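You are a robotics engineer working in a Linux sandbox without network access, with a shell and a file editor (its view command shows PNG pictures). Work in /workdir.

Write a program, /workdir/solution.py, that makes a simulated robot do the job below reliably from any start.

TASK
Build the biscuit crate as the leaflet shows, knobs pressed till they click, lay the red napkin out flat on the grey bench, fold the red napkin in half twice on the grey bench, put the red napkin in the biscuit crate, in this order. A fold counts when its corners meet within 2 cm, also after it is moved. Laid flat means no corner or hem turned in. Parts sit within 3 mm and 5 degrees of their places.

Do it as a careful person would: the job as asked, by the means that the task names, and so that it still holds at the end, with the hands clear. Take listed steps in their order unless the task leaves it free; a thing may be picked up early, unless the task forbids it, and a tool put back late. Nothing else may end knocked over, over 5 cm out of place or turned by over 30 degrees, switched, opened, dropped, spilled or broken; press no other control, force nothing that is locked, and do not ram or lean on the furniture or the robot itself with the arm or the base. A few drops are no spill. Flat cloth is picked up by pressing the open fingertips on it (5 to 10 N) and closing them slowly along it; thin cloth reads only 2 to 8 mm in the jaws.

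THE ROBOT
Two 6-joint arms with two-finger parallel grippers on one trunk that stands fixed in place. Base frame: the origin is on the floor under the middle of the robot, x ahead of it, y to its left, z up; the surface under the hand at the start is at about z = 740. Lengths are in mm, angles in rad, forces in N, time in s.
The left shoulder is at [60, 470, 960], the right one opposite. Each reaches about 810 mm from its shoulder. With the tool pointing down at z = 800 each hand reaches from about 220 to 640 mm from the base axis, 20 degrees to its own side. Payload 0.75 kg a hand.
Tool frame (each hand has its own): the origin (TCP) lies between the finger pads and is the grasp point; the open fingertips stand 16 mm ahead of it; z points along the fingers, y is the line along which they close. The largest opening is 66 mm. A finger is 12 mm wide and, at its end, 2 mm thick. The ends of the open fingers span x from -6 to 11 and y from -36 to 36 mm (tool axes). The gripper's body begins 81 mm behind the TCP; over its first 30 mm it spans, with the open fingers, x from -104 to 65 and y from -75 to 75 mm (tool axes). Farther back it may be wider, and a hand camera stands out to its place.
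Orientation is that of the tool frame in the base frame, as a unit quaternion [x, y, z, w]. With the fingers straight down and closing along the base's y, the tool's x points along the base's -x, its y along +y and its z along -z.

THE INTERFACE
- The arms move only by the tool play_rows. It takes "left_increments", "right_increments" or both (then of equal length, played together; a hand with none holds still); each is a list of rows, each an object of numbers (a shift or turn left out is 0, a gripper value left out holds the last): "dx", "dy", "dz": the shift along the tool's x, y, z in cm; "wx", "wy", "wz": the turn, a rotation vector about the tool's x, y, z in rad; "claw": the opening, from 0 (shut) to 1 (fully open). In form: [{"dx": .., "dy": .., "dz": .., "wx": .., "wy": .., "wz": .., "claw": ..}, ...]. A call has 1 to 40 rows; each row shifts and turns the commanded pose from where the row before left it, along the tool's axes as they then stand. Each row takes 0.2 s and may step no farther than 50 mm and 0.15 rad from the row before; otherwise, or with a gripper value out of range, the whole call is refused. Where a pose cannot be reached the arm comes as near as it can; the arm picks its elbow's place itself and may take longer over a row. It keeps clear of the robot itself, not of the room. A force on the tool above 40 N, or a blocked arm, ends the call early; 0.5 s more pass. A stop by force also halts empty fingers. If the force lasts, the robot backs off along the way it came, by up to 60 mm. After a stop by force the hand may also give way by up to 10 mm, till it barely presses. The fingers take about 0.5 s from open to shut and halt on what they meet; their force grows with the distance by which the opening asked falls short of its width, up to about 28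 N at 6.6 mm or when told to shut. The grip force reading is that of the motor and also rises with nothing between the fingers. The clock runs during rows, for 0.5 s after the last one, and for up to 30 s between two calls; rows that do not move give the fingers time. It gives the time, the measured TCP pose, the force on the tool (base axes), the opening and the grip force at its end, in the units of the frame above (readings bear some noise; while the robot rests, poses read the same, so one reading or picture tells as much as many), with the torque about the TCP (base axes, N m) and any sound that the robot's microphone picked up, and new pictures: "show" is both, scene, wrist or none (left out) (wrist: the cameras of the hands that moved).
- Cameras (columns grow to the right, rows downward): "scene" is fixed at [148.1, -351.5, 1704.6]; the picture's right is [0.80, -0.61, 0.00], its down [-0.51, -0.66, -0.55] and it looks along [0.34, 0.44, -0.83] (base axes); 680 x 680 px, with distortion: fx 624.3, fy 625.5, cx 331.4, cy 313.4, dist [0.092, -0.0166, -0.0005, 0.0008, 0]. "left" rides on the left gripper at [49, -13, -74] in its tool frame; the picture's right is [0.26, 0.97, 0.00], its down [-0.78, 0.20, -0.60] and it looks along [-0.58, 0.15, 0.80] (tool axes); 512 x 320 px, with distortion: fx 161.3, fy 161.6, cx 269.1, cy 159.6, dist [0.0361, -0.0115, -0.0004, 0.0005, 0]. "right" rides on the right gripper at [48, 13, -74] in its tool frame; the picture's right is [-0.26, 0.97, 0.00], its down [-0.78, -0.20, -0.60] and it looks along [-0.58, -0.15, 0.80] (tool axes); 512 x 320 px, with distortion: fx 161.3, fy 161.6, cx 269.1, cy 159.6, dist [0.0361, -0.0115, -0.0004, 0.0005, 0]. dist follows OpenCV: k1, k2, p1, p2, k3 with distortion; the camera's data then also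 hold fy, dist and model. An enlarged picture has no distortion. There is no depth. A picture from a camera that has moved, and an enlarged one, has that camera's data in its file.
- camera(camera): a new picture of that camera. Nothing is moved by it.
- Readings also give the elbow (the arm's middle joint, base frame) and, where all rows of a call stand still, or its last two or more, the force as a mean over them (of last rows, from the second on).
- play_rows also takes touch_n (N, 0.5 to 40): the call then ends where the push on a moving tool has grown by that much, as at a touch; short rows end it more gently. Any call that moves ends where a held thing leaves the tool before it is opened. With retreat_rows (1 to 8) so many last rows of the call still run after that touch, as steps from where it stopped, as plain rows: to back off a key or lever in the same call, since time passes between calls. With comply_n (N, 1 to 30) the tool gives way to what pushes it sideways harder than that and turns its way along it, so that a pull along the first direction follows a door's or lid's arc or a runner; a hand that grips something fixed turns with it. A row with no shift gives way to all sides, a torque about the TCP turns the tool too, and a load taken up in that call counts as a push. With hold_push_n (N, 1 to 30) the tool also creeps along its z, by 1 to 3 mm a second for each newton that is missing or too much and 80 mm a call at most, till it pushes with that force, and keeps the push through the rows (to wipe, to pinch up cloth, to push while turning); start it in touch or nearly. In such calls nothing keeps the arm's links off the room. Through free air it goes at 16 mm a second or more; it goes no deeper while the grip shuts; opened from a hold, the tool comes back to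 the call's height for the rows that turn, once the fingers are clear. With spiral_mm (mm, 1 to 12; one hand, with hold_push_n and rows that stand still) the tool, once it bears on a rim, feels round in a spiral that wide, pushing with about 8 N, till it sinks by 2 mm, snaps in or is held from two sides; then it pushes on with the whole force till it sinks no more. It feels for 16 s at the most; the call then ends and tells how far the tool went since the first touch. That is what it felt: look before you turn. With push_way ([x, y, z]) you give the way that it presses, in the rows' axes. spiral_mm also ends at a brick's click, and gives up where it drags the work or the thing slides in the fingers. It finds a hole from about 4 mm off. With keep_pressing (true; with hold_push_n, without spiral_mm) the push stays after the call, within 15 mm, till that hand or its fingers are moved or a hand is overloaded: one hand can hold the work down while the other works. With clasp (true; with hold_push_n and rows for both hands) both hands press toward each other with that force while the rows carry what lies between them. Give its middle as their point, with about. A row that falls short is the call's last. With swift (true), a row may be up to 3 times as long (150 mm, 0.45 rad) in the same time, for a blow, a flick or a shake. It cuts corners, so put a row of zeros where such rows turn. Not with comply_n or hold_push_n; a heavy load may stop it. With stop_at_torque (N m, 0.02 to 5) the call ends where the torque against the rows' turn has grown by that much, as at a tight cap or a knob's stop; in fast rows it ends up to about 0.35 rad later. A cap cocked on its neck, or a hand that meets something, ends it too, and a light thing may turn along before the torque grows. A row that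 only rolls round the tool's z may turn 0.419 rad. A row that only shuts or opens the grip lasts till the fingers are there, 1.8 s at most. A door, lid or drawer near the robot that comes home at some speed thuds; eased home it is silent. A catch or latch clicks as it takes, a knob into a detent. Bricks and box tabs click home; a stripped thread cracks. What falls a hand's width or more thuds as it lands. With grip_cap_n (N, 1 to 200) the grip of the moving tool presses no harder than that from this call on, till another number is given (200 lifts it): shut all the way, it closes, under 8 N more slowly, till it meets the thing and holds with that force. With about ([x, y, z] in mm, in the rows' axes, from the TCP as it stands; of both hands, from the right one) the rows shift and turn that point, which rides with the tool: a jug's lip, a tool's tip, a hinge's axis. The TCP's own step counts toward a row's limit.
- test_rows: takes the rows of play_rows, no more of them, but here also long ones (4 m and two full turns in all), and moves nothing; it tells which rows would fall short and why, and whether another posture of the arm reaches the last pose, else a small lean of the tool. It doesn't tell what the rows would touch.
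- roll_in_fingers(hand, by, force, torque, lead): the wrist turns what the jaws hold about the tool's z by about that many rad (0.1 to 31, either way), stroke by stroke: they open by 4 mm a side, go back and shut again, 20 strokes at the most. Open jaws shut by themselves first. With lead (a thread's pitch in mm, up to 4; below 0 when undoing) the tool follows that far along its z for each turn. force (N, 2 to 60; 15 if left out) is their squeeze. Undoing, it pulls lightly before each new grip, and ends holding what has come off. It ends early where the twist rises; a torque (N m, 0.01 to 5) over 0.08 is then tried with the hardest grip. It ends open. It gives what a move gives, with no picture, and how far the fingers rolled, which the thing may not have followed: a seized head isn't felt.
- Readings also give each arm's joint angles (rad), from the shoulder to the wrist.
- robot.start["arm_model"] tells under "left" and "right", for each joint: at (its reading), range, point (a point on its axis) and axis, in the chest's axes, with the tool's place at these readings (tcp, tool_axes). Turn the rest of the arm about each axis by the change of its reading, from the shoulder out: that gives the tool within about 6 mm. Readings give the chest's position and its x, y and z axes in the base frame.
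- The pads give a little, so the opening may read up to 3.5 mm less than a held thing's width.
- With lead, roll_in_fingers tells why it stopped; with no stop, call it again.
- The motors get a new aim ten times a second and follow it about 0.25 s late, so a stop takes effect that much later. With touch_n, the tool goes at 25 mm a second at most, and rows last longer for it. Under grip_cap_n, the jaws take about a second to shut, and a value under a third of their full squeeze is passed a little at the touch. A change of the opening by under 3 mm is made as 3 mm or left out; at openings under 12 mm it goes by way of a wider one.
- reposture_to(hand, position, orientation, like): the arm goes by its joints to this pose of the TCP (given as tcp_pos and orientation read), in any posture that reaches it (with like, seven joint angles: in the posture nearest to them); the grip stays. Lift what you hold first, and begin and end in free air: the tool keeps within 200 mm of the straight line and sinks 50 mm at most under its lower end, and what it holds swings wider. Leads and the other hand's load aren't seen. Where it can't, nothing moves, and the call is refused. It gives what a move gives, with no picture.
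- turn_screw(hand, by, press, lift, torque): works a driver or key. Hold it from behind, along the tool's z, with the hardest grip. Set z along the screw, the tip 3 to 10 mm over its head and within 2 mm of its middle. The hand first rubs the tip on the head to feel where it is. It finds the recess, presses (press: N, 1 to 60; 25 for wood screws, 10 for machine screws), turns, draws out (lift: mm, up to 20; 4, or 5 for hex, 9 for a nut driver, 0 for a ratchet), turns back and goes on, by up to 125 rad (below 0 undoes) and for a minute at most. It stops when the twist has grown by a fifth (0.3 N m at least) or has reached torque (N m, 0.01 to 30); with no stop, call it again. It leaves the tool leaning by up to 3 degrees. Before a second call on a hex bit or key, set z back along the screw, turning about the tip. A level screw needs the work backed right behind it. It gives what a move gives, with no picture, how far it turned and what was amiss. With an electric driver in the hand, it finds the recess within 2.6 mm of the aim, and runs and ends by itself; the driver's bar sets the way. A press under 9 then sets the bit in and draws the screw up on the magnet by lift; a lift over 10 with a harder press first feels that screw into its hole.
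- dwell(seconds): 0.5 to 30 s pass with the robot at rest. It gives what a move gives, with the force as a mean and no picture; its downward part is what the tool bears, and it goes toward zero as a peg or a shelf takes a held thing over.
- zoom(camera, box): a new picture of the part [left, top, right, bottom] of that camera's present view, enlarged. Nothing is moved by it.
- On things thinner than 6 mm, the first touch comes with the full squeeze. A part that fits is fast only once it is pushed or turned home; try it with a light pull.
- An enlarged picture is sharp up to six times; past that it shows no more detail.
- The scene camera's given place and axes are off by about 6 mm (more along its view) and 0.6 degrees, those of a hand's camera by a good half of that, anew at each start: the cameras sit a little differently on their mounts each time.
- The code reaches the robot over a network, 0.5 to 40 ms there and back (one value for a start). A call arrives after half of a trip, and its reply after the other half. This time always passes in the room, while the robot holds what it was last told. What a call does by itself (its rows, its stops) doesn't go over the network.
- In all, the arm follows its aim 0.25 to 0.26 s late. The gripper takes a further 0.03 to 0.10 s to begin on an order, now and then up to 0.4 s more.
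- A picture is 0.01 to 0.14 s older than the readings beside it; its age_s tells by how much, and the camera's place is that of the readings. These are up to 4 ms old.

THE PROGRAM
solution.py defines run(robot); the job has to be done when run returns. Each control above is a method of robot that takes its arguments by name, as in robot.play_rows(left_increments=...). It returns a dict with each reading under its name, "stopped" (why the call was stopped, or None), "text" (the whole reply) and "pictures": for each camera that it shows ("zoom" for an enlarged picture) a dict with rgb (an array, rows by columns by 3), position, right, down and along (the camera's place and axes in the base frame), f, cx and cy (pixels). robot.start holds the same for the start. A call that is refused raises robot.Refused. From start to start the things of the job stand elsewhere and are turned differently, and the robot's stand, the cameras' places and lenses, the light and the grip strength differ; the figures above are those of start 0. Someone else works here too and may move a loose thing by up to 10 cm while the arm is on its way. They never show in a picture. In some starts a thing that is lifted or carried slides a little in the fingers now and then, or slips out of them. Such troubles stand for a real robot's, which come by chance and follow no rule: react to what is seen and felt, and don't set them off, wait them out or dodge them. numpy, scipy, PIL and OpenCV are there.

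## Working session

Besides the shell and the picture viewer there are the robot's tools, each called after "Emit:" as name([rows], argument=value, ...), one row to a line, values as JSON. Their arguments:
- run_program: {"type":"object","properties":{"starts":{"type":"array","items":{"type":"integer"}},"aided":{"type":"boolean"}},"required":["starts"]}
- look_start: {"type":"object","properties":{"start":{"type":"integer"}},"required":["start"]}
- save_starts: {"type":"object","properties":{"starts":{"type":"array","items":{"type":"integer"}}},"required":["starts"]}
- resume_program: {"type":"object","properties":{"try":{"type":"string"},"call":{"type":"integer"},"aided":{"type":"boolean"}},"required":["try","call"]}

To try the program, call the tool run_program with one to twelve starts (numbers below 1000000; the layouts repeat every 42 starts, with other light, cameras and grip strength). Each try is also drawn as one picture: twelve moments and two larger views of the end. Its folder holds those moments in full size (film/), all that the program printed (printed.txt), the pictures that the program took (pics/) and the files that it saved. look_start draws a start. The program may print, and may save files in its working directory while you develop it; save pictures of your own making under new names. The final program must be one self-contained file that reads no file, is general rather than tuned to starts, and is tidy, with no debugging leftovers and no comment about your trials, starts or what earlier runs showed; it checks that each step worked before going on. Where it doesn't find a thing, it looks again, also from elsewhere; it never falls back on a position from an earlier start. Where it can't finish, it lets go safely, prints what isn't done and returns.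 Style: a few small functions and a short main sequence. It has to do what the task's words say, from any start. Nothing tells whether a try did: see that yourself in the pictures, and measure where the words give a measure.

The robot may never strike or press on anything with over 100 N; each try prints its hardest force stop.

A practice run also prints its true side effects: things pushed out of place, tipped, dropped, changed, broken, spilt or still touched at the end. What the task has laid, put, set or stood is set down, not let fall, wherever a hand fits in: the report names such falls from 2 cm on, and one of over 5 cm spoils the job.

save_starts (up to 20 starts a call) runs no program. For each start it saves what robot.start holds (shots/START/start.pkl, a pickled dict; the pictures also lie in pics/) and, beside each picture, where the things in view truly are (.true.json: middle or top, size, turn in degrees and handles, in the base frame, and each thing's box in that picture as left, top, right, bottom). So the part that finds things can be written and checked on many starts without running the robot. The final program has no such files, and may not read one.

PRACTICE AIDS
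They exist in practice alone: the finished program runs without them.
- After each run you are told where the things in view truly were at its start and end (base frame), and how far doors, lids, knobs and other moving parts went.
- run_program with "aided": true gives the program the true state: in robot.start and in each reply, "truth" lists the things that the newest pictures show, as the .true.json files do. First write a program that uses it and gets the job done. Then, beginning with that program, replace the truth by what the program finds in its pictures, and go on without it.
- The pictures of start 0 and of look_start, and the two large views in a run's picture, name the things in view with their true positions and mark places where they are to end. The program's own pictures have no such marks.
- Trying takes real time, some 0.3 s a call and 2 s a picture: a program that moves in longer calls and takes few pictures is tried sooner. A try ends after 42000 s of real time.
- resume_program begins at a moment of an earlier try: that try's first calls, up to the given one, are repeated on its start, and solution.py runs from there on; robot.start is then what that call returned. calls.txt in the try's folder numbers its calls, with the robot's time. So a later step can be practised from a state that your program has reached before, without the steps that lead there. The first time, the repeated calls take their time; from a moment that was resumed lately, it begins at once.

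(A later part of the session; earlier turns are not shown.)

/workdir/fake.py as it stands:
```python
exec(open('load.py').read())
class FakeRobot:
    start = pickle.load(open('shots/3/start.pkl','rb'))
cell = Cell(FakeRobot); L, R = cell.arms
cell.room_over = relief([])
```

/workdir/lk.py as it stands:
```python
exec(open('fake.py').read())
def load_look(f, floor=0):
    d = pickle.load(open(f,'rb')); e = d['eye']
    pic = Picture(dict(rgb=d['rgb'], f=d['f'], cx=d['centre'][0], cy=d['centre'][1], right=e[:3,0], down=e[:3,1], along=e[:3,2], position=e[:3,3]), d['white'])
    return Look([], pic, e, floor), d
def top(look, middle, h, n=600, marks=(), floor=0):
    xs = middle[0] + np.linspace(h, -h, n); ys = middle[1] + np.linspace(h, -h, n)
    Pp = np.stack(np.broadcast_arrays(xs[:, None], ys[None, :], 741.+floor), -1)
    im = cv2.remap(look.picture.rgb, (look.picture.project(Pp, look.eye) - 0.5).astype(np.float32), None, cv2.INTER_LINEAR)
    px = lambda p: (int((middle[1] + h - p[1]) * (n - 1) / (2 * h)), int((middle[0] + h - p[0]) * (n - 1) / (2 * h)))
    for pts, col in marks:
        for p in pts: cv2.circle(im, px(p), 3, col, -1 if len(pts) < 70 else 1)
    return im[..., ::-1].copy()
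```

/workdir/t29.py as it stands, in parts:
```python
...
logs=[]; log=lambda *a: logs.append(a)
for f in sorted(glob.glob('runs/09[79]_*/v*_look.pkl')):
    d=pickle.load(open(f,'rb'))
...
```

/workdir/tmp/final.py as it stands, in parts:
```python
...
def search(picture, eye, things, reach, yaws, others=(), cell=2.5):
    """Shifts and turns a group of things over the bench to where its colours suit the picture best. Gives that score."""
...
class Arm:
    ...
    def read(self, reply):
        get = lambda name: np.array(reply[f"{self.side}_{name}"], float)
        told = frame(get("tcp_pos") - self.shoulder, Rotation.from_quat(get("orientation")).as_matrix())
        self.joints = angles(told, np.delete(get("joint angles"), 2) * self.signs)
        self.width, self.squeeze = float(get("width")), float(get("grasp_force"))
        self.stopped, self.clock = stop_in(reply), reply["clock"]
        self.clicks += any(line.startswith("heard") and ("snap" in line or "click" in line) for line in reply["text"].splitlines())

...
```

```bash
cd /workdir && cat tmp/rel.py; for s in 56 68 71 78 83; do echo == $s; grep -E "NAP (shut|hang |laid |in |patted|stroked)|TRACE shut|laid r|NAP laid4" runs/158_start$s/log.txt | cut -c1-170; done; python3 show.py 260 $(for s in 56 68 71 78 83; do d=runs/158_start$s; ls $d/p*roundr.jpg | tail -1; ls $d/p*shutr.jpg | tail -1;  ls $d/p*laidr.jpg | tail -1; n=$(grep "NAP in " $d/log.txt | head -1 | sed 's/.*#\([0-9]*\) .*/\1/'); ls $d/v$(printf %04d $((n-1)))_look.jpg;  n=$(grep "NAP stroked " $d/log.txt | head -1 | sed 's/.*#\([0-9]*\) .*/\1/'); ls $d/v$(printf %04d $((n-1)))_look.jpg; done); cat show.py
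```

```text
import re,numpy as np,sys,glob,os
np.set_printoptions(precision=0,suppress=True,linewidth=200)
for d in sys.argv[1:] or [max(glob.glob('runs/*/'),key=os.path.getmtime)]:
  print(d)
  for l in open(d+'/log.txt'):
    m=re.search(r'NAP (\w+) (\[\[.*\]\])',l)
    if m and m.group(1) not in ('way',):
        C=np.array(eval(m.group(2)),float)
        A=np.array([[1,-1,0],[1,1,0],[0,0,2**.5]])/2**.5
        print(m.group(1).ljust(8), C[3], [ (A@(C[i]-C[3])).round().astype(int).tolist() for i in (0,1,2)], round(max(np.linalg.norm(a-b) for a in C for b in C)))
    elif re.search('TRACE|SCOOPED|clamp|JAM|FAILED|NEAT|PINCHED|STOP|straddle|BENCH|CHECKP| move | crate |dragged',l): print(l.rstrip()[:110])
== 56
1514 #1091    NAP laid4 [[618, -106, 741], [605, -100, 758], [626, -100, 750], [615, -106, 742]] 0.26 762.00
1534 #1102    NAP laid4 [[447, -141, 741], [434, -134, 758], [455, -136, 750], [443, -141, 742]] 0.26 761.00
1555 #1114    NAP patted [[445, -143, 741], [436, -137, 755], [455, -140, 745], [442, -143, 742]] 0.26 761.00
1584 #1136    NAP laid4 [[445, -143, 741], [436, -137, 755], [455, -140, 745], [442, -143, 742]] 0.26 761.00
1608 #1149    NAP laid4 [[367, -398, 741], [363, -388, 755], [377, -400, 745], [364, -396, 742]] 0.27 761.00
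1630 #1161    NAP laid4 [[369, -606, 741], [365, -596, 755], [379, -608, 745], [367, -604, 742]] 0.26 761.00
1647 #1169 TRACE shut 3.40 7.00
1647 #1171    NAP shut [[370, -605, 749], [368, -578, 745], [379, -608, 750], [367, -604, 749]] 0.26 761.00
1653 #1174    NAP hang [[391, -475, 1107], [387, -469, 1079], [401, -476, 1109], [388, -474, 1106]] 0.09 1109.00
1670 #1179    NAP laid [[677, -424, 786], [679, -425, 761], [683, -417, 785], [675, -425, 781]] 0.24 786.00
1670 #1180     laid r p [ 672.1 -413.   779.6] err [-4.4  0.4 -4.4] [0.1 0.9 0.2] F [-8.8  0.6  3.5] w 3.40
1679 #1188    NAP in [[713, -455, 753], [684, -428, 769], [708, -435, 769], [703, -449, 763]] 0.26 783.00
1701 #1200    NAP patted [[714, -459, 751], [683, -429, 768], [710, -438, 760], [705, -452, 756]] 0.26 777.00
1704 #1205    NAP stroked [[714, -459, 751], [683, -429, 768], [710, -438, 760], [705, -452, 756]] 0.26 777.00
== 68
1354 #980    NAP laid4 [[629, -80, 741], [628, -75, 759], [636, -75, 750], [621, -81, 744]] 0.26 761.00
1379 #993    NAP laid4 [[450, -146, 741], [445, -141, 759], [458, -144, 751], [442, -145, 744]] 0.26 762.00
1400 #1005    NAP patted [[448, -148, 741], [447, -145, 752], [457, -146, 747], [440, -147, 743]] 0.27 762.00
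1436 #1029    NAP laid4 [[448, -148, 741], [447, -145, 752], [457, -146, 747], [440, -147, 743]] 0.27 762.00
1460 #1042    NAP laid4 [[377, -403, 741], [377, -400, 754], [385, -406, 747], [370, -398, 743]] 0.27 762.00
1481 #1054    NAP laid4 [[372, -606, 738], [372, -603, 754], [380, -608, 746], [365, -600, 743]] 0.27 762.00
1497 #1066    NAP laid4 [[378, -609, 738], [378, -607, 753], [386, -612, 746], [371, -604, 743]] 0.27 762.00
1514 #1074 TRACE shut 4.10 4.20
1514 #1076    NAP shut [[377, -609, 748], [377, -592, 747], [386, -614, 749], [370, -605, 748]] 0.26 762.00
1521 #1079    NAP hang [[399, -479, 1109], [397, -473, 1090], [408, -480, 1111], [391, -476, 1105]] 0.10 1111.00
1538 #1084    NAP laid [[684, -408, 793], [686, -408, 773], [688, -400, 796], [679, -413, 785]] 0.23 796.00
1538 #1085     laid r p [ 669.8 -412.4  783.7] err [-3.2  0.6 -0.1] [-0.3  0.2  0.4] F [-2.5  0.2  4.3] w 4.10
1548 #1093    NAP in [[723, -446, 759], [696, -420, 767], [724, -431, 760], [711, -441, 757]] 0.25 774.00
1570 #1105    NAP patted [[742, -457, 751], [716, -434, 763], [743, -440, 757], [730, -451, 754]] 0.25 772.00
1574 #1110    NAP stroked [[742, -457, 751], [716, -434, 763], [743, -440, 757], [730, -451, 754]] 0.25 772.00
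2076 #1388    NAP laid4 [[653, -70, 741], [622, -78, 743], [638, -81, 741], [634, -79, 742]] 0.27 770.00
== 71
1010 #788    NAP laid4 [[610, -95, 741], [610, -99, 744], [616, -106, 752], [580, -93, 760]] 0.25 769.00
1581 #1100    NAP laid4 [[585, -97, 750], [590, -104, 741], [594, -100, 742], [597, -95, 744]] 0.27 758.00
1600 #1111    NAP laid4 [[414, -154, 750], [418, -162, 741], [423, -159, 742], [428, -156, 744]] 0.27 758.00
1617 #1122    NAP laid4 [[392, -122, 750], [394, -130, 741], [399, -129, 742], [405, -126, 744]] 0.27 758.00
1638 #1134    NAP patted [[390, -125, 750], [393, -132, 741], [398, -131, 742], [402, -130, 743]] 0.27 758.00
1668 #1156    NAP laid4 [[390, -125, 750], [393, -132, 741], [398, -131, 742], [402, -130, 743]] 0.27 758.00
1693 #1169    NAP laid4 [[349, -382, 751], [351, -389, 741], [356, -389, 742], [361, -389, 743]] 0.27 758.00
1714 #1181    NAP laid4 [[346, -601, 751], [348, -608, 737], [353, -609, 742], [357, -609, 743]] 0.27 758.00
1731 #1189 TRACE shut 3.20 9.00
1731 #1191    NAP shut [[344, -602, 759], [347, -609, 748], [351, -611, 750], [364, -601, 748]] 0.27 762.00
1738 #1194    NAP hang [[387, -446, 830], [364, -476, 1111], [367, -474, 1113], [381, -474, 1100]] 0.12 1113.00
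1754 #1199    NAP laid [[537, -287, 751], [655, -420, 788], [657, -416, 789], [665, -410, 779]] 0.23 828.00
1754 #1200     laid r p [ 675.4 -409.9  779.2] err [-4.8  1.7 -5. ] [-0.3  1.   0.2] F [-11.8  -0.1   3. ] w 3.00
1764 #1208    NAP in [[537, -287, 751], [687, -454, 758], [684, -451, 759], [690, -430, 768]] 0.26 826.00
1786 #1220    NAP patted [[537, -287, 751], [692, -454, 751], [691, -453, 754], [700, -432, 760]] 0.26 826.00
1789 #1225    NAP stroked [[537, -287, 751], [692, -454, 751], [691, -453, 754], [700, -432, 760]] 0.26 826.00
== 78
1135 #877    NAP laid4 [[613, -86, 745], [614, -87, 742], [618, -86, 741], [612, -86, 752]] 0.26 760.00
1154 #888    NAP laid4 [[449, -135, 745], [449, -135, 742], [453, -135, 741], [446, -135, 752]] 0.26 761.00
1175 #900    NAP patted [[449, -136, 742], [449, -136, 741], [453, -135, 741], [446, -136, 750]] 0.26 761.00
1205 #922    NAP laid4 [[449, -136, 742], [449, -136, 741], [453, -135, 741], [446, -136, 750]] 0.26 761.00
1229 #935    NAP laid4 [[371, -391, 743], [371, -392, 742], [375, -393, 741], [369, -390, 750]] 0.26 760.00
1250 #947    NAP laid4 [[370, -610, 742], [371, -610, 738], [374, -612, 736], [369, -610, 749]] 0.27 760.00
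1263 #955 TRACE shut 2.90 33.40
1263 #957    NAP shut [[370, -614, 752], [371, -615, 751], [374, -614, 750], [371, -615, 754]] 0.26 760.00
1269 #960    NAP hang [[391, -476, 1114], [392, -478, 1114], [394, -480, 1113], [392, -475, 1113]] 0.09 1114.00
1286 #965    NAP laid [[669, -413, 795], [671, -411, 796], [675, -411, 797], [669, -412, 794]] 0.22 797.00
1286 #966     laid r p [ 672.9 -413.6  783. ] err [-1.3  0.3 -0.8] [-0.2  0.3  0.1] F [3.2 0.4 3.8] w 2.90
1295 #974    NAP in [[713, -444, 757], [720, -452, 752], [724, -460, 751], [710, -442, 760]] 0.25 776.00
1317 #986    NAP patted [[716, -446, 753], [722, -454, 752], [725, -463, 751], [713, -444, 758]] 0.25 777.00
1320 #991    NAP stroked [[716, -446, 753], [722, -454, 752], [725, -463, 751], [713, -444, 758]] 0.25 777.00
2021 #1380    NAP laid4 [[628, -82, 748], [612, -83, 758], [633, -81, 741], [632, -83, 741]] 0.26 764.00
== 83
1368 #1072    NAP laid4 [[611, -81, 754], [622, -81, 755], [610, -74, 745], [614, -73, 746]] 0.26 759.00
1392 #1085    NAP laid4 [[436, -129, 754], [446, -131, 755], [439, -122, 745], [444, -121, 746]] 0.27 758.00
1413 #1097    NAP patted [[434, -134, 747], [445, -136, 746], [437, -125, 743], [442, -125, 743]] 0.27 758.00
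1446 #1121    NAP laid4 [[434, -134, 747], [445, -136, 746], [437, -125, 743], [442, -125, 743]] 0.27 758.00
1471 #1134    NAP laid4 [[371, -389, 748], [381, -395, 747], [378, -382, 743], [383, -384, 743]] 0.27 758.00
1492 #1146    NAP laid4 [[361, -553, 749], [370, -559, 747], [368, -546, 743], [373, -548, 743]] 0.27 758.00
1504 #1154 TRACE shut 2.70 27.50
1504 #1156    NAP shut [[361, -552, 753], [370, -557, 753], [368, -544, 749], [372, -546, 749]] 0.27 758.00
1511 #1159    NAP hang [[382, -421, 1107], [391, -424, 1111], [387, -423, 1099], [392, -424, 1101]] 0.08 1111.00
1527 #1164    NAP laid [[669, -403, 788], [674, -398, 795], [676, -401, 782], [680, -397, 786]] 0.22 795.00
1527 #1165     laid r p [ 671.  -415.4  784.1] err [0.3 0.6 0.1] [-0.2  0.1  0.3] F [0.5 0.3 3.9] w 2.70
1537 #1173    NAP in [[696, -432, 765], [713, -429, 765], [709, -428, 756], [714, -433, 757]] 0.24 794.00
1558 #1185    NAP patted [[696, -435, 757], [714, -429, 762], [711, -429, 753], [715, -433, 756]] 0.24 794.00
1562 #1190    NAP stroked [[696, -435, 757], [714, -429, 762], [711, -429, 753], [715, -433, 756]] 0.24 794.00
(1352, 1820)
import sys, glob
from PIL import Image, ImageDraw
# show.py width file... : packs pictures in rows, scaled to a height
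H=int(sys.argv[1]); W=1400
ims=[]
for f in sys.argv[2:]:
    i=Image.open(f).convert('RGB')
    if '_s_' in f: i=i.crop((130,130,600,600))
    k=min(H/i.height, W/i.width); i=i.resize((int(i.width*k),int(i.height*k)),Image.LANCZOS)
    ImageDraw.Draw(i).text((3,3),'/'.join(f.split('/')[-2:])[4:-4],fill=(0,0,255)); ims.append(i)
x=y=0; pos=[]
for i in ims:
    if x+i.width>W: x=0;y+=H
    pos.append((x,y)); x+=i.width
M=Image.new('RGB',(max(p[0]+i.width for p,i in zip(pos,ims)),y+H))
for p,i in zip(pos,ims): M.paste(i,p)
M.save('/workdir/tmp/m.jpg',quality=88); print(M.size)
```

View /workdir/tmp/m.jpg

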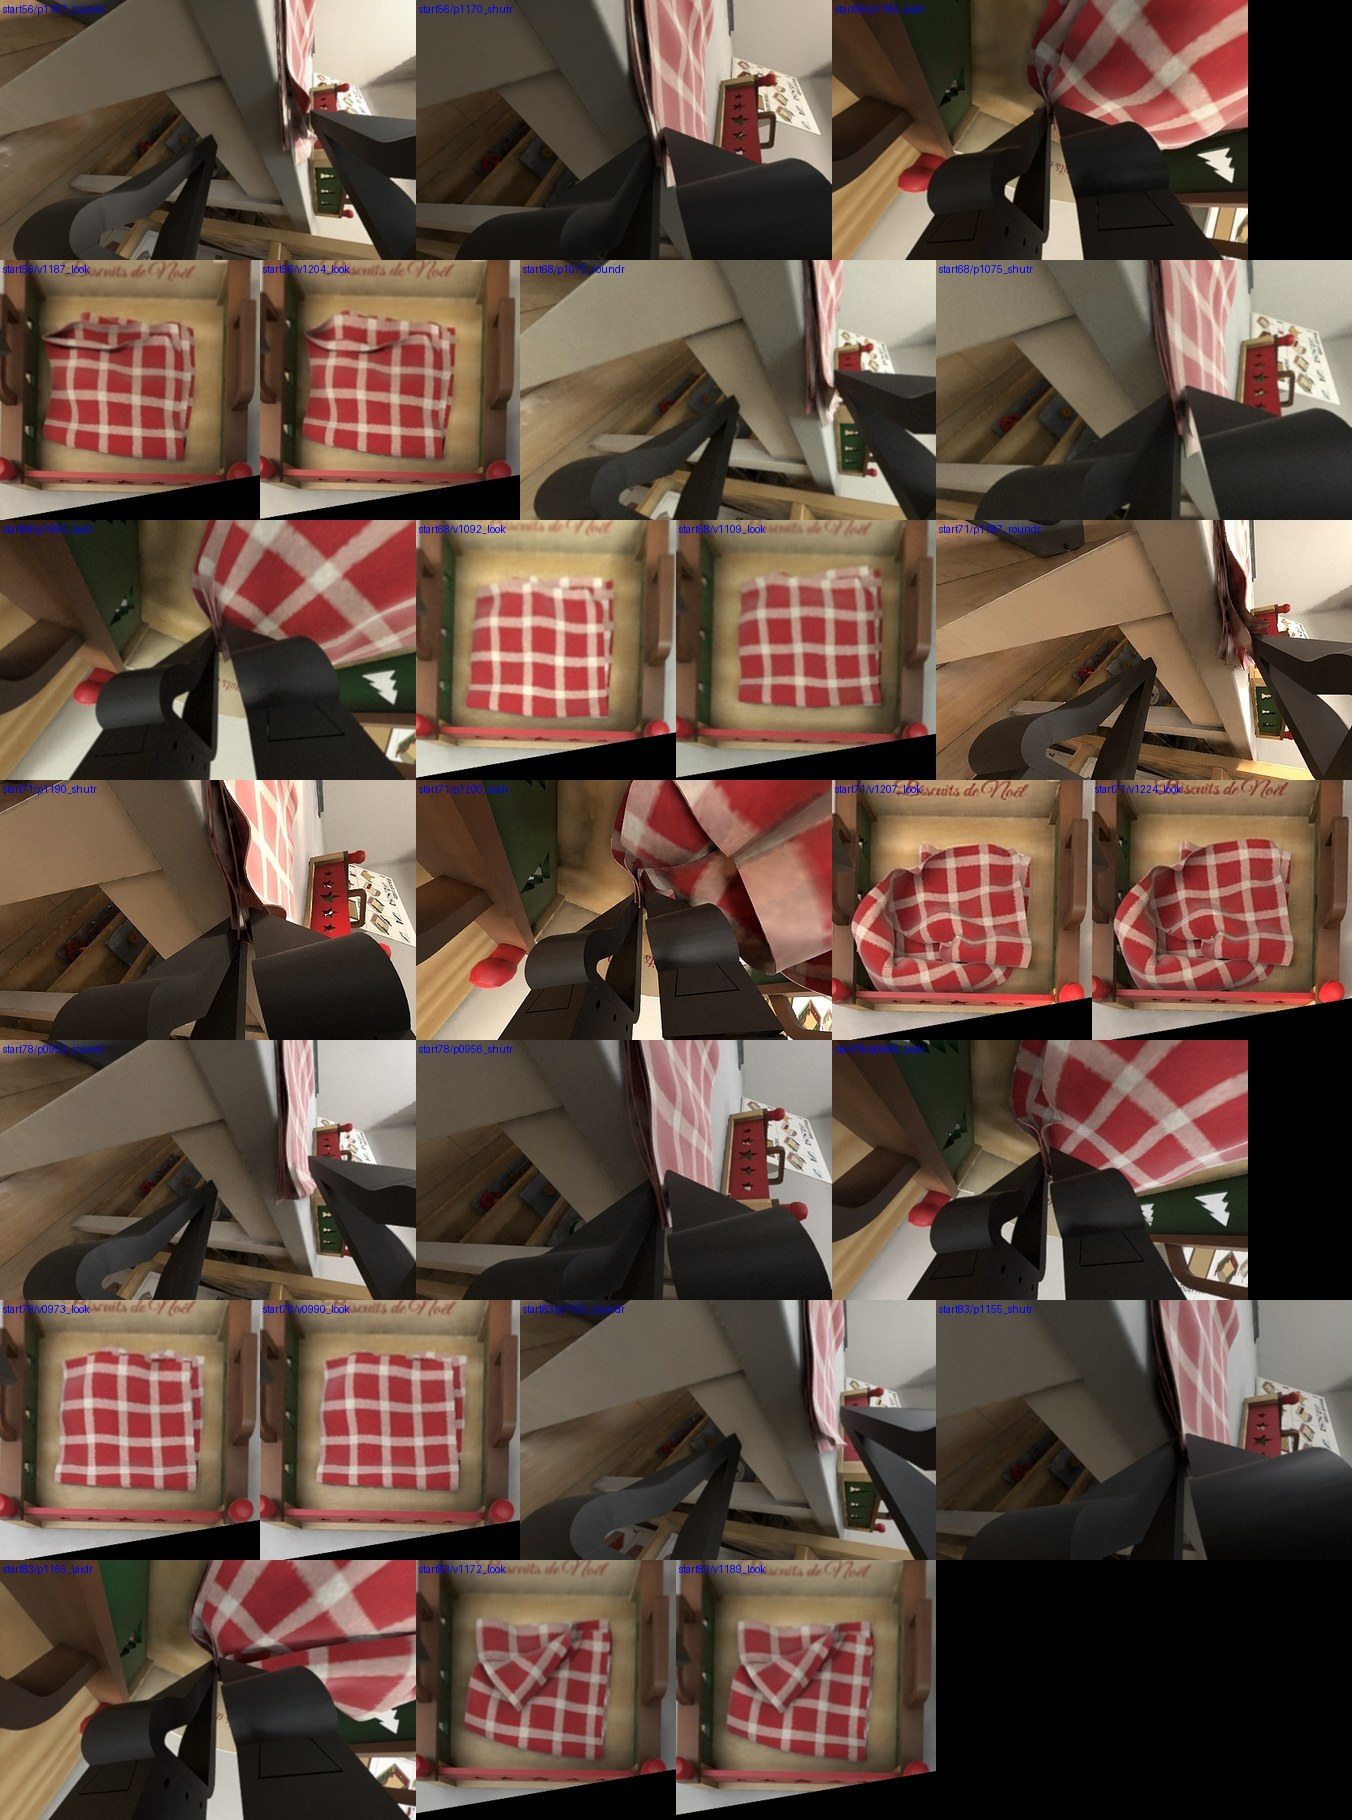

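```bash
cd /workdir && cat > tmp/f2.py <<'E'
import re,numpy as np,sys,glob
np.set_printoptions(precision=0,suppress=True,linewidth=200)
for d in sorted(glob.glob('runs/%s_*/'%sys.argv[1])):
    L=open(d+'log.txt').read().split('\n')
    for i,l in enumerate(L):
        if 'NAP apex' in l:
            a=max(j for j in range(i) if 'NAP laid2' in L[j]); b=min([j for j in range(i,len(L)) if 'NAP out' in L[j]],default=i)
            get=lambda l: np.array(eval(re.search(r'(\[\[.*\]\])',l).group(1)),float)
            C=get(L[a]); near=np.argsort(C[:,0])[:2]; far=np.argsort(C[:,0])[2:]
            E=get(L[b]); order=list(far[np.argsort(C[far,2],kind='stable')])+list(near[np.argsort(-C[near,2],kind='stable')])
            print('==',d,L[a][:11])
            for l in L[a:b+1]:
                if 'NAP' in l: print('  ',l.split('NAP')[1].split()[0].ljust(8), get(l)[order].astype(int).tolist(), l.split()[-1])
                elif re.search('far edge|SCOOPED|edges|straddle|JAM|STOP',l): print('     ',re.sub(r'array|np.float64|\s+',' ',l[10:])[:170])
E
python3 tmp/f2.py 158
```

```text
== runs/158_start47/ 1651 #1163 
   laid2    [[620, -84, 743], [618, -79, 748], [293, -77, 742], [286, -77, 741]] 748.00
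       edges ( ([285.2, 63.3, 741. ]), -1.5998469455135607) ( ([282.5, -38.5, 741. ]), -1.5998469455135607) [285.7 63.3 741. ] [282. -38.5 741. ]
       straddle [0.2 0.6 0.1 1.6] [-0.9 0.5 0.1 1.3]
       STOP play_rows stopped in row 15 (left hand): the held thing left the tool; the commanded pose is now the measured one
       STOP play_rows stopped in row 1 (right hand): the held thing left the tool; the commanded pose is now the measured one
       STOP play_rows stopped in row 1 (left hand): the held thing left the tool; the commanded pose is now the measured one
       SCOOPED 48 [2.3, 4.3] [2.3, 4.3] [32.7, 6.3]
   scooped  [[604, -81, 744], [601, -76, 749], [318, -75, 766], [328, -75, 757]] 787.00
   apex     [[603, -81, 744], [601, -76, 748], [520, -77, 787], [532, -76, 779]] 813.00
       far edge [623.8 53.3 741. ] [610.3 53.7 741. ]
       far edge [622.2 -47.5 741. ] [603.7 -47. 741. ]
   down     [[603, -83, 744], [600, -78, 749], [545, -76, 754], [554, -76, 744]] 782.00
   out      [[603, -83, 743], [601, -78, 746], [595, -86, 758], [587, -83, 762]] 762.00
== runs/158_start56/ 1464 #1052 
   laid2    [[628, -104, 741], [626, -104, 743], [295, -85, 745], [294, -88, 741]] 747.00
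       edges ( ([289.4, 63.7, 741. ]), -2.427158906670937) ( ([286.6, -33.9, 741. ]), -2.427158906670937) [289.9 63.7 741. ] [286.1 -33.9 741. ]
       straddle [0.8 0.5 0.2 1.4] [-0. 0.3 -0.2 0.9]
       STOP play_rows stopped in row 15 (left hand): the held thing left the tool; the commanded pose is now the measured one
       STOP play_rows stopped in row 1 (right hand): the held thing left the tool; the commanded pose is now the measured one
       STOP play_rows stopped in row 5 (right hand): the held thing left the tool; the commanded pose is now the measured one
       SCOOPED 48 [4.2, 2.7] [4.2, 2.7] [8.2, 1.1]
   scooped  [[618, -101, 741], [615, -101, 743], [328, -80, 783], [324, -78, 765]] 794.00
   apex     [[618, -101, 741], [615, -101, 743], [524, -90, 809], [522, -88, 790]] 818.00
       far edge [629.1 50.8 741. ] [616.6 51.3 741. ]
       far edge [624.2 -49.7 741. ] [611.7 -49.2 741. ]
   down     [[619, -104, 741], [616, -105, 743], [560, -94, 770], [561, -90, 753]] 783.00
   out      [[618, -106, 741], [615, -106, 742], [626, -100, 750], [605, -100, 758]] 762.00
== runs/158_start68/ 1295 #938  
   laid2    [[642, -82, 741], [635, -81, 748], [303, -78, 745], [304, -78, 741]] 748.00
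       edges ( ([284.5, 59.4, 741. ]), 0.028715051689374667) ( ([285.5, -38.9, 741. ]), 0.028715051689374667) [285. 59.4 741. ] [286. -38.9 741. ]
       straddle [0.4 0.8 0. 1.4] [ 0.3 0.8 -0. 1.6]
       JAM left 8.60
       STOP play_rows stopped in row 1 (left hand): the force on the tool passed its limit at 52 N (the readings are from after the stop); the commanded pose is now the mea
       STOP play_rows stopped in row 2 (left hand): the held thing left the tool; the commanded pose is now the measured one
       SCOOPED 48 [2.4, 3.5] [2.2, 3.5] [24.7, 5.3]
   scooped  [[629, -79, 741], [619, -80, 748], [332, -73, 765], [329, -74, 758]] 791.00
   apex     [[629, -79, 741], [619, -80, 748], [540, -72, 784], [538, -72, 778]] 818.00
       far edge [623.7 61.6 741. ] [607.2 61.5 741. ]
       far edge [624.7 -40.7 741. ] [611.2 -40.7 741. ]
   down     [[629, -80, 741], [619, -80, 749], [574, -70, 749], [573, -70, 745]] 786.00
   out      [[629, -80, 741], [621, -81, 744], [636, -75, 750], [628, -75, 759]] 761.00
== runs/158_start68/ 2010 #1344 
   laid2    [[643, -86, 741], [639, -84, 742], [307, -71, 749], [312, -71, 747]] 749.00
       edges ( ([287.4, 64.8, 741. ]), -1.605663074854791) ( ([287.4, -33.2, 741. ]), -1.605663074854791) [288.9 64.7 741. ] [286.9 -33.2 741. ]
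       straddle [ 0.6 0.6 -0.1 1.3] [ 0.3 0.7 -0.1 1.4]
       JAM left 9.50
       JAM right 7.80
       STOP play_rows stopped in row 4 (right hand): the held thing left the tool; the commanded pose is now the measured one
       SCOOPED 48 [11.6, 7.8] [12.7, 2.4] [7.5, 24.6]
   scooped  [[632, -82, 741], [627, -80, 742], [353, -72, 796], [350, -59, 783]] 798.00
   apex     [[632, -82, 741], [627, -80, 742], [541, -78, 817], [544, -67, 803]] 820.00
       far edge [626.3 57.8 741. ] [614.9 58.1 741. ]
       far edge [623.3 -45.2 741. ] [613.8 -44.9 741. ]
   down     [[639, -81, 741], [635, -78, 742], [576, -78, 780], [584, -68, 767]] 786.00
   out      [[638, -81, 741], [634, -79, 742], [653, -70, 741], [622, -78, 743]] 770.00
== runs/158_start71/  956 #749  
   laid2    [[598, -102, 741], [599, -101, 741], [269, -80, 744], [270, -83, 741]] 749.00
       edges ( ([289.3, 65.4, 741. ]), -3.713808249209952) ( ([282.4, -33.9, 741. ]), -3.713808249209952) [289.8 65.3 741. ] [280.9 -33.8 741. ]
       straddle [1.2 0.7 0.1 1.3] [0.9 0.4 0.1 1.3]
       JAM left 9.10
       STOP play_rows stopped in row 2 (left hand): the force on the tool passed its limit at 69 N (the readings are from after the stop); the commanded pose is now the mea
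       STOP play_rows stopped in row 6 (right hand): the held thing left the tool; the commanded pose is now the measured one
       SCOOPED 48 [2.5, 2.5] [2.5, 2.8] [15.6, 1.5]
   scooped  [[584, -102, 741], [588, -100, 741], [306, -75, 800], [308, -74, 776]] 800.00
   apex     [[585, -102, 741], [588, -100, 741], [513, -89, 824], [508, -85, 801]] 824.00
       far edge [624. 43.1 741. ] [612.5 43.9 741. ]
       far edge [618.1 -55.2 741. ] [604.7 -54.3 741. ]
   down     [[593, -99, 741], [596, -98, 741], [544, -96, 783], [547, -88, 762]] 784.00
   out      [[610, -99, 744], [610, -95, 741], [616, -106, 752], [580, -93, 760]] 769.00
== runs/158_start71/ 1535 #1063 
   laid2    [[602, -102, 741], [606, -97, 743], [278, -90, 752], [274, -87, 741]] 752.00
       edges ( ([286.7, 54.8, 741. ]), -1.5154612270614662) ( ([282.3, -40.8, 741. ]), -1.5154612270614662) [288.2 54.8 741. ] [283.8 -40.8 741. ]
       straddle [ 1.5 0.3 -0.3 0.9] [ 0.9 0.6 -0.2 1.3]
       STOP play_rows stopped in row 1 (right hand): the force on the tool passed its limit at 49 N (the readings are from after the stop); the commanded pose is now the me
       SCOOPED 48 [3.6, 5.5] [3.5, 5.2] [3.9, 7.5]
   scooped  [[588, -102, 741], [592, -97, 742], [299, -78, 783], [299, -79, 764]] 783.00
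   apex     [[588, -102, 741], [591, -97, 743], [499, -85, 804], [500, -85, 787]] 808.00
       far edge [623.4 47.4 741. ] [609.9 47.8 741. ]
       far edge [622.9 -51.3 741. ] [604.4 -50.8 741. ]
   down     [[587, -102, 741], [591, -98, 743], [533, -87, 770], [535, -87, 756]] 777.00
   out      [[590, -104, 741], [594, -100, 742], [597, -95, 744], [585, -97, 750]] 758.00
== runs/158_start74/ 1202 #879  
   laid2    [[616, -92, 750], [619, -92, 752], [286, -65, 744], [285, -63, 741]] 752.00
       edges ( ([294.1, 82.5, 741. ]), -4.863549537997228) ( ([286.4, -17.8, 741. ]), -4.863549537997228) [293.6 82.5 741. ] [287.9 -17.9 741. ]
       straddle [ 1.1 0.5 -0.2 1.1] [1.1 0.9 0.2 1.9]
       STOP play_rows stopped in row 15 (right hand): the held thing left the tool; the commanded pose is now the measured one
       STOP play_rows stopped in row 1 (left hand): the held thing left the tool; the commanded pose is now the measured one
       SCOOPED 48 [3.2, 4.7] [2.9, 4.7] [12.8, 7.2]
   scooped  [[596, -92, 750], [590, -99, 750], [319, -56, 788], [309, -55, 767]] 797.00
   apex     [[596, -92, 750], [589, -99, 750], [518, -79, 804], [515, -79, 783]] 815.00
       far edge [631.6 53.8 741. ] [612.2 55.4 741. ]
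       far edge [626. -46.7 741. ] [601.6 -44.6 741. ]
   down     [[596, -92, 750], [589, -99, 749], [540, -82, 766], [537, -77, 750]] 779.00
   out      [[597, -94, 746], [590, -100, 747], [611, -84, 748], [599, -88, 746]] 762.00
== runs/158_start78/ 1086 #841  
   laid2    [[626, -91, 741], [629, -90, 741], [298, -70, 742], [295, -71, 741]] 745.00
       edges ( ([290.5, 73.7, 741. ]), -3.33662622137904) ( ([287.7, -25.1, 741. ]), -3.33662622137904) [291. 73.6 741. ] [288.2 -25.2 741. ]
       straddle [ 0.5 0.5 -0. 1.4] [0.1 0.7 0.4 1.8]
       STOP play_rows stopped in row 1 (right hand): the force on the tool passed its limit at 50 N (the readings are from after the stop); the commanded pose is now the me
       SCOOPED 48 [4.3, 4.3] [4.1, 4.3] [9.6, 5.8]
   scooped  [[612, -85, 741], [616, -84, 741], [324, -67, 778], [318, -62, 774]] 780.00
   apex     [[612, -85, 741], [616, -84, 741], [520, -82, 792], [515, -76, 787]] 806.00
       far edge [628.5 56. 741. ] [613. 56.9 741. ]
       far edge [623.5 -46.7 741. ] [610. -45.9 741. ]
   down     [[612, -86, 741], [616, -85, 741], [554, -84, 758], [551, -77, 752]] 775.00
   out      [[614, -87, 742], [618, -86, 741], [613, -86, 745], [612, -86, 752]] 760.00
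== runs/158_start78/ 1964 #1336 
   laid2    [[625, -88, 741], [627, -87, 741], [299, -73, 751], [301, -70, 748]] 752.00
       edges ( ([288.7, 71.7, 741. ]), -2.837870842034891) ( ([288.2, -26.3, 741. ]), -2.837870842034891) [288.2 71.7 741. ] [287.7 -26.3 741. ]
       straddle [ 0.7 0.2 -0.1 1. ] [0.3 0.8 0.1 1.5]
       JAM left 6.50
       STOP play_rows stopped in row 1 (right hand): the force on the tool passed its limit at 44 N (the readings are from after the stop); the commanded pose is now the me
       JAM right 9.60
       STOP play_rows stopped in row 1 (right hand): the force on the tool passed its limit at 59 N (the readings are from after the stop); the commanded pose is now the me
       STOP play_rows stopped in row 1 (right hand): the force on the tool passed its limit at 47 N (the readings are from after the stop); the commanded pose is now the me
       SCOOPED 48 [4.6, 6.5] [4.8, 3.4] [7.4, 12.0]
   scooped  [[612, -86, 741], [614, -84, 741], [323, -59, 798], [311, -54, 770]] 798.00
   apex     [[612, -86, 741], [614, -84, 741], [515, -75, 814], [507, -68, 788]] 814.00
       far edge [625.5 56.5 741. ] [613. 57.2 741. ]
       far edge [621.8 -44.4 741. ] [609.3 -43.8 741. ]
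   down     [[614, -85, 741], [616, -83, 741], [550, -78, 776], [542, -63, 750]] 777.00
   out      [[632, -83, 741], [633, -81, 741], [628, -82, 748], [612, -83, 758]] 764.00
== runs/158_start83/ 1317 #1032 
   laid2    [[626, -70, 746], [626, -72, 746], [295, -60, 742], [295, -59, 741]] 749.00
       edges ( ([284., 66., 741.]), -2.810541930160712) ( ([281. , -35.3, 741. ]), -2.810541930160712) [285.5 65.9 741. ] [285.5 -35.5 741. ]
       straddle [ 0.7 0.2 -0.1 1.2] [-2.6 0.5 0.2 1.5]
       JAM left 9.70
       SCOOPED 48 [10.3, 5.1] [4.9, 4.9] [8.0, 7.1]
   scooped  [[610, -75, 745], [614, -72, 746], [324, -56, 773], [331, -58, 766]] 786.00
   apex     [[610, -75, 745], [614, -72, 746], [514, -68, 795], [529, -71, 789]] 814.00
       far edge [624.7 49.8 741. ] [609.3 50.5 741. ]
       far edge [619.7 -52.4 741. ] [608.2 -51.8 741. ]
   down     [[610, -75, 745], [614, -72, 746], [552, -69, 756], [565, -73, 752]] 781.00
   out      [[610, -74, 745], [614, -73, 746], [622, -81, 755], [611, -81, 754]] 759.00
```

```bash
cd /workdir && cat > tmp/f2p.py <<'E'
exec(open('lk.py').read())
import re,sys,glob
rows=[]
for d in sorted(glob.glob('runs/%s_*/'%sys.argv[1])):
    L=open(d+'log.txt').read().split('\n')
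    for i,l in enumerate(L):
        if 'NAP apex' in l:
            n=int(re.search(r'#(\d+)',l).group(1))
            num=lambda f:int(re.search(r'[pv](\d{4})_',f).group(1))
            before=lambda pat: max((f for f in glob.glob(d+pat) if num(f)<n),key=num)
            after=lambda pat,k=0: min((f for f in glob.glob(d+pat) if num(f)>n+k),key=num)
            ims=[cv2.resize(cv2.imread(f),(320,200)) for f in (before('p*_gr.jpg'),before('p*_upr.jpg'),after('p*_downr.jpg'),after('p*_downl.jpg'))]
            m=int(re.search(r'#(\d+)',next(x for x in L[i:] if 'NAP laid4' in x)).group(1))
            look,dd=load_look(max((f for f in glob.glob(d+'v*_look.pkl') if num(f)<m),key=num))
            ims.append(top(look,(545,0),115,200))
            r=np.hstack(ims); cv2.putText(r,d[9:]+str(n),(3,14),0,0.5,(0,255,255),1); rows.append(r)
k=int(sys.argv[2]); cv2.imwrite('tmp/m.jpg',np.vstack(rows[k:k+int(sys.argv[3])]))
E
python3 tmp/f2p.py 158 0 10
```

```text
(no output)
```

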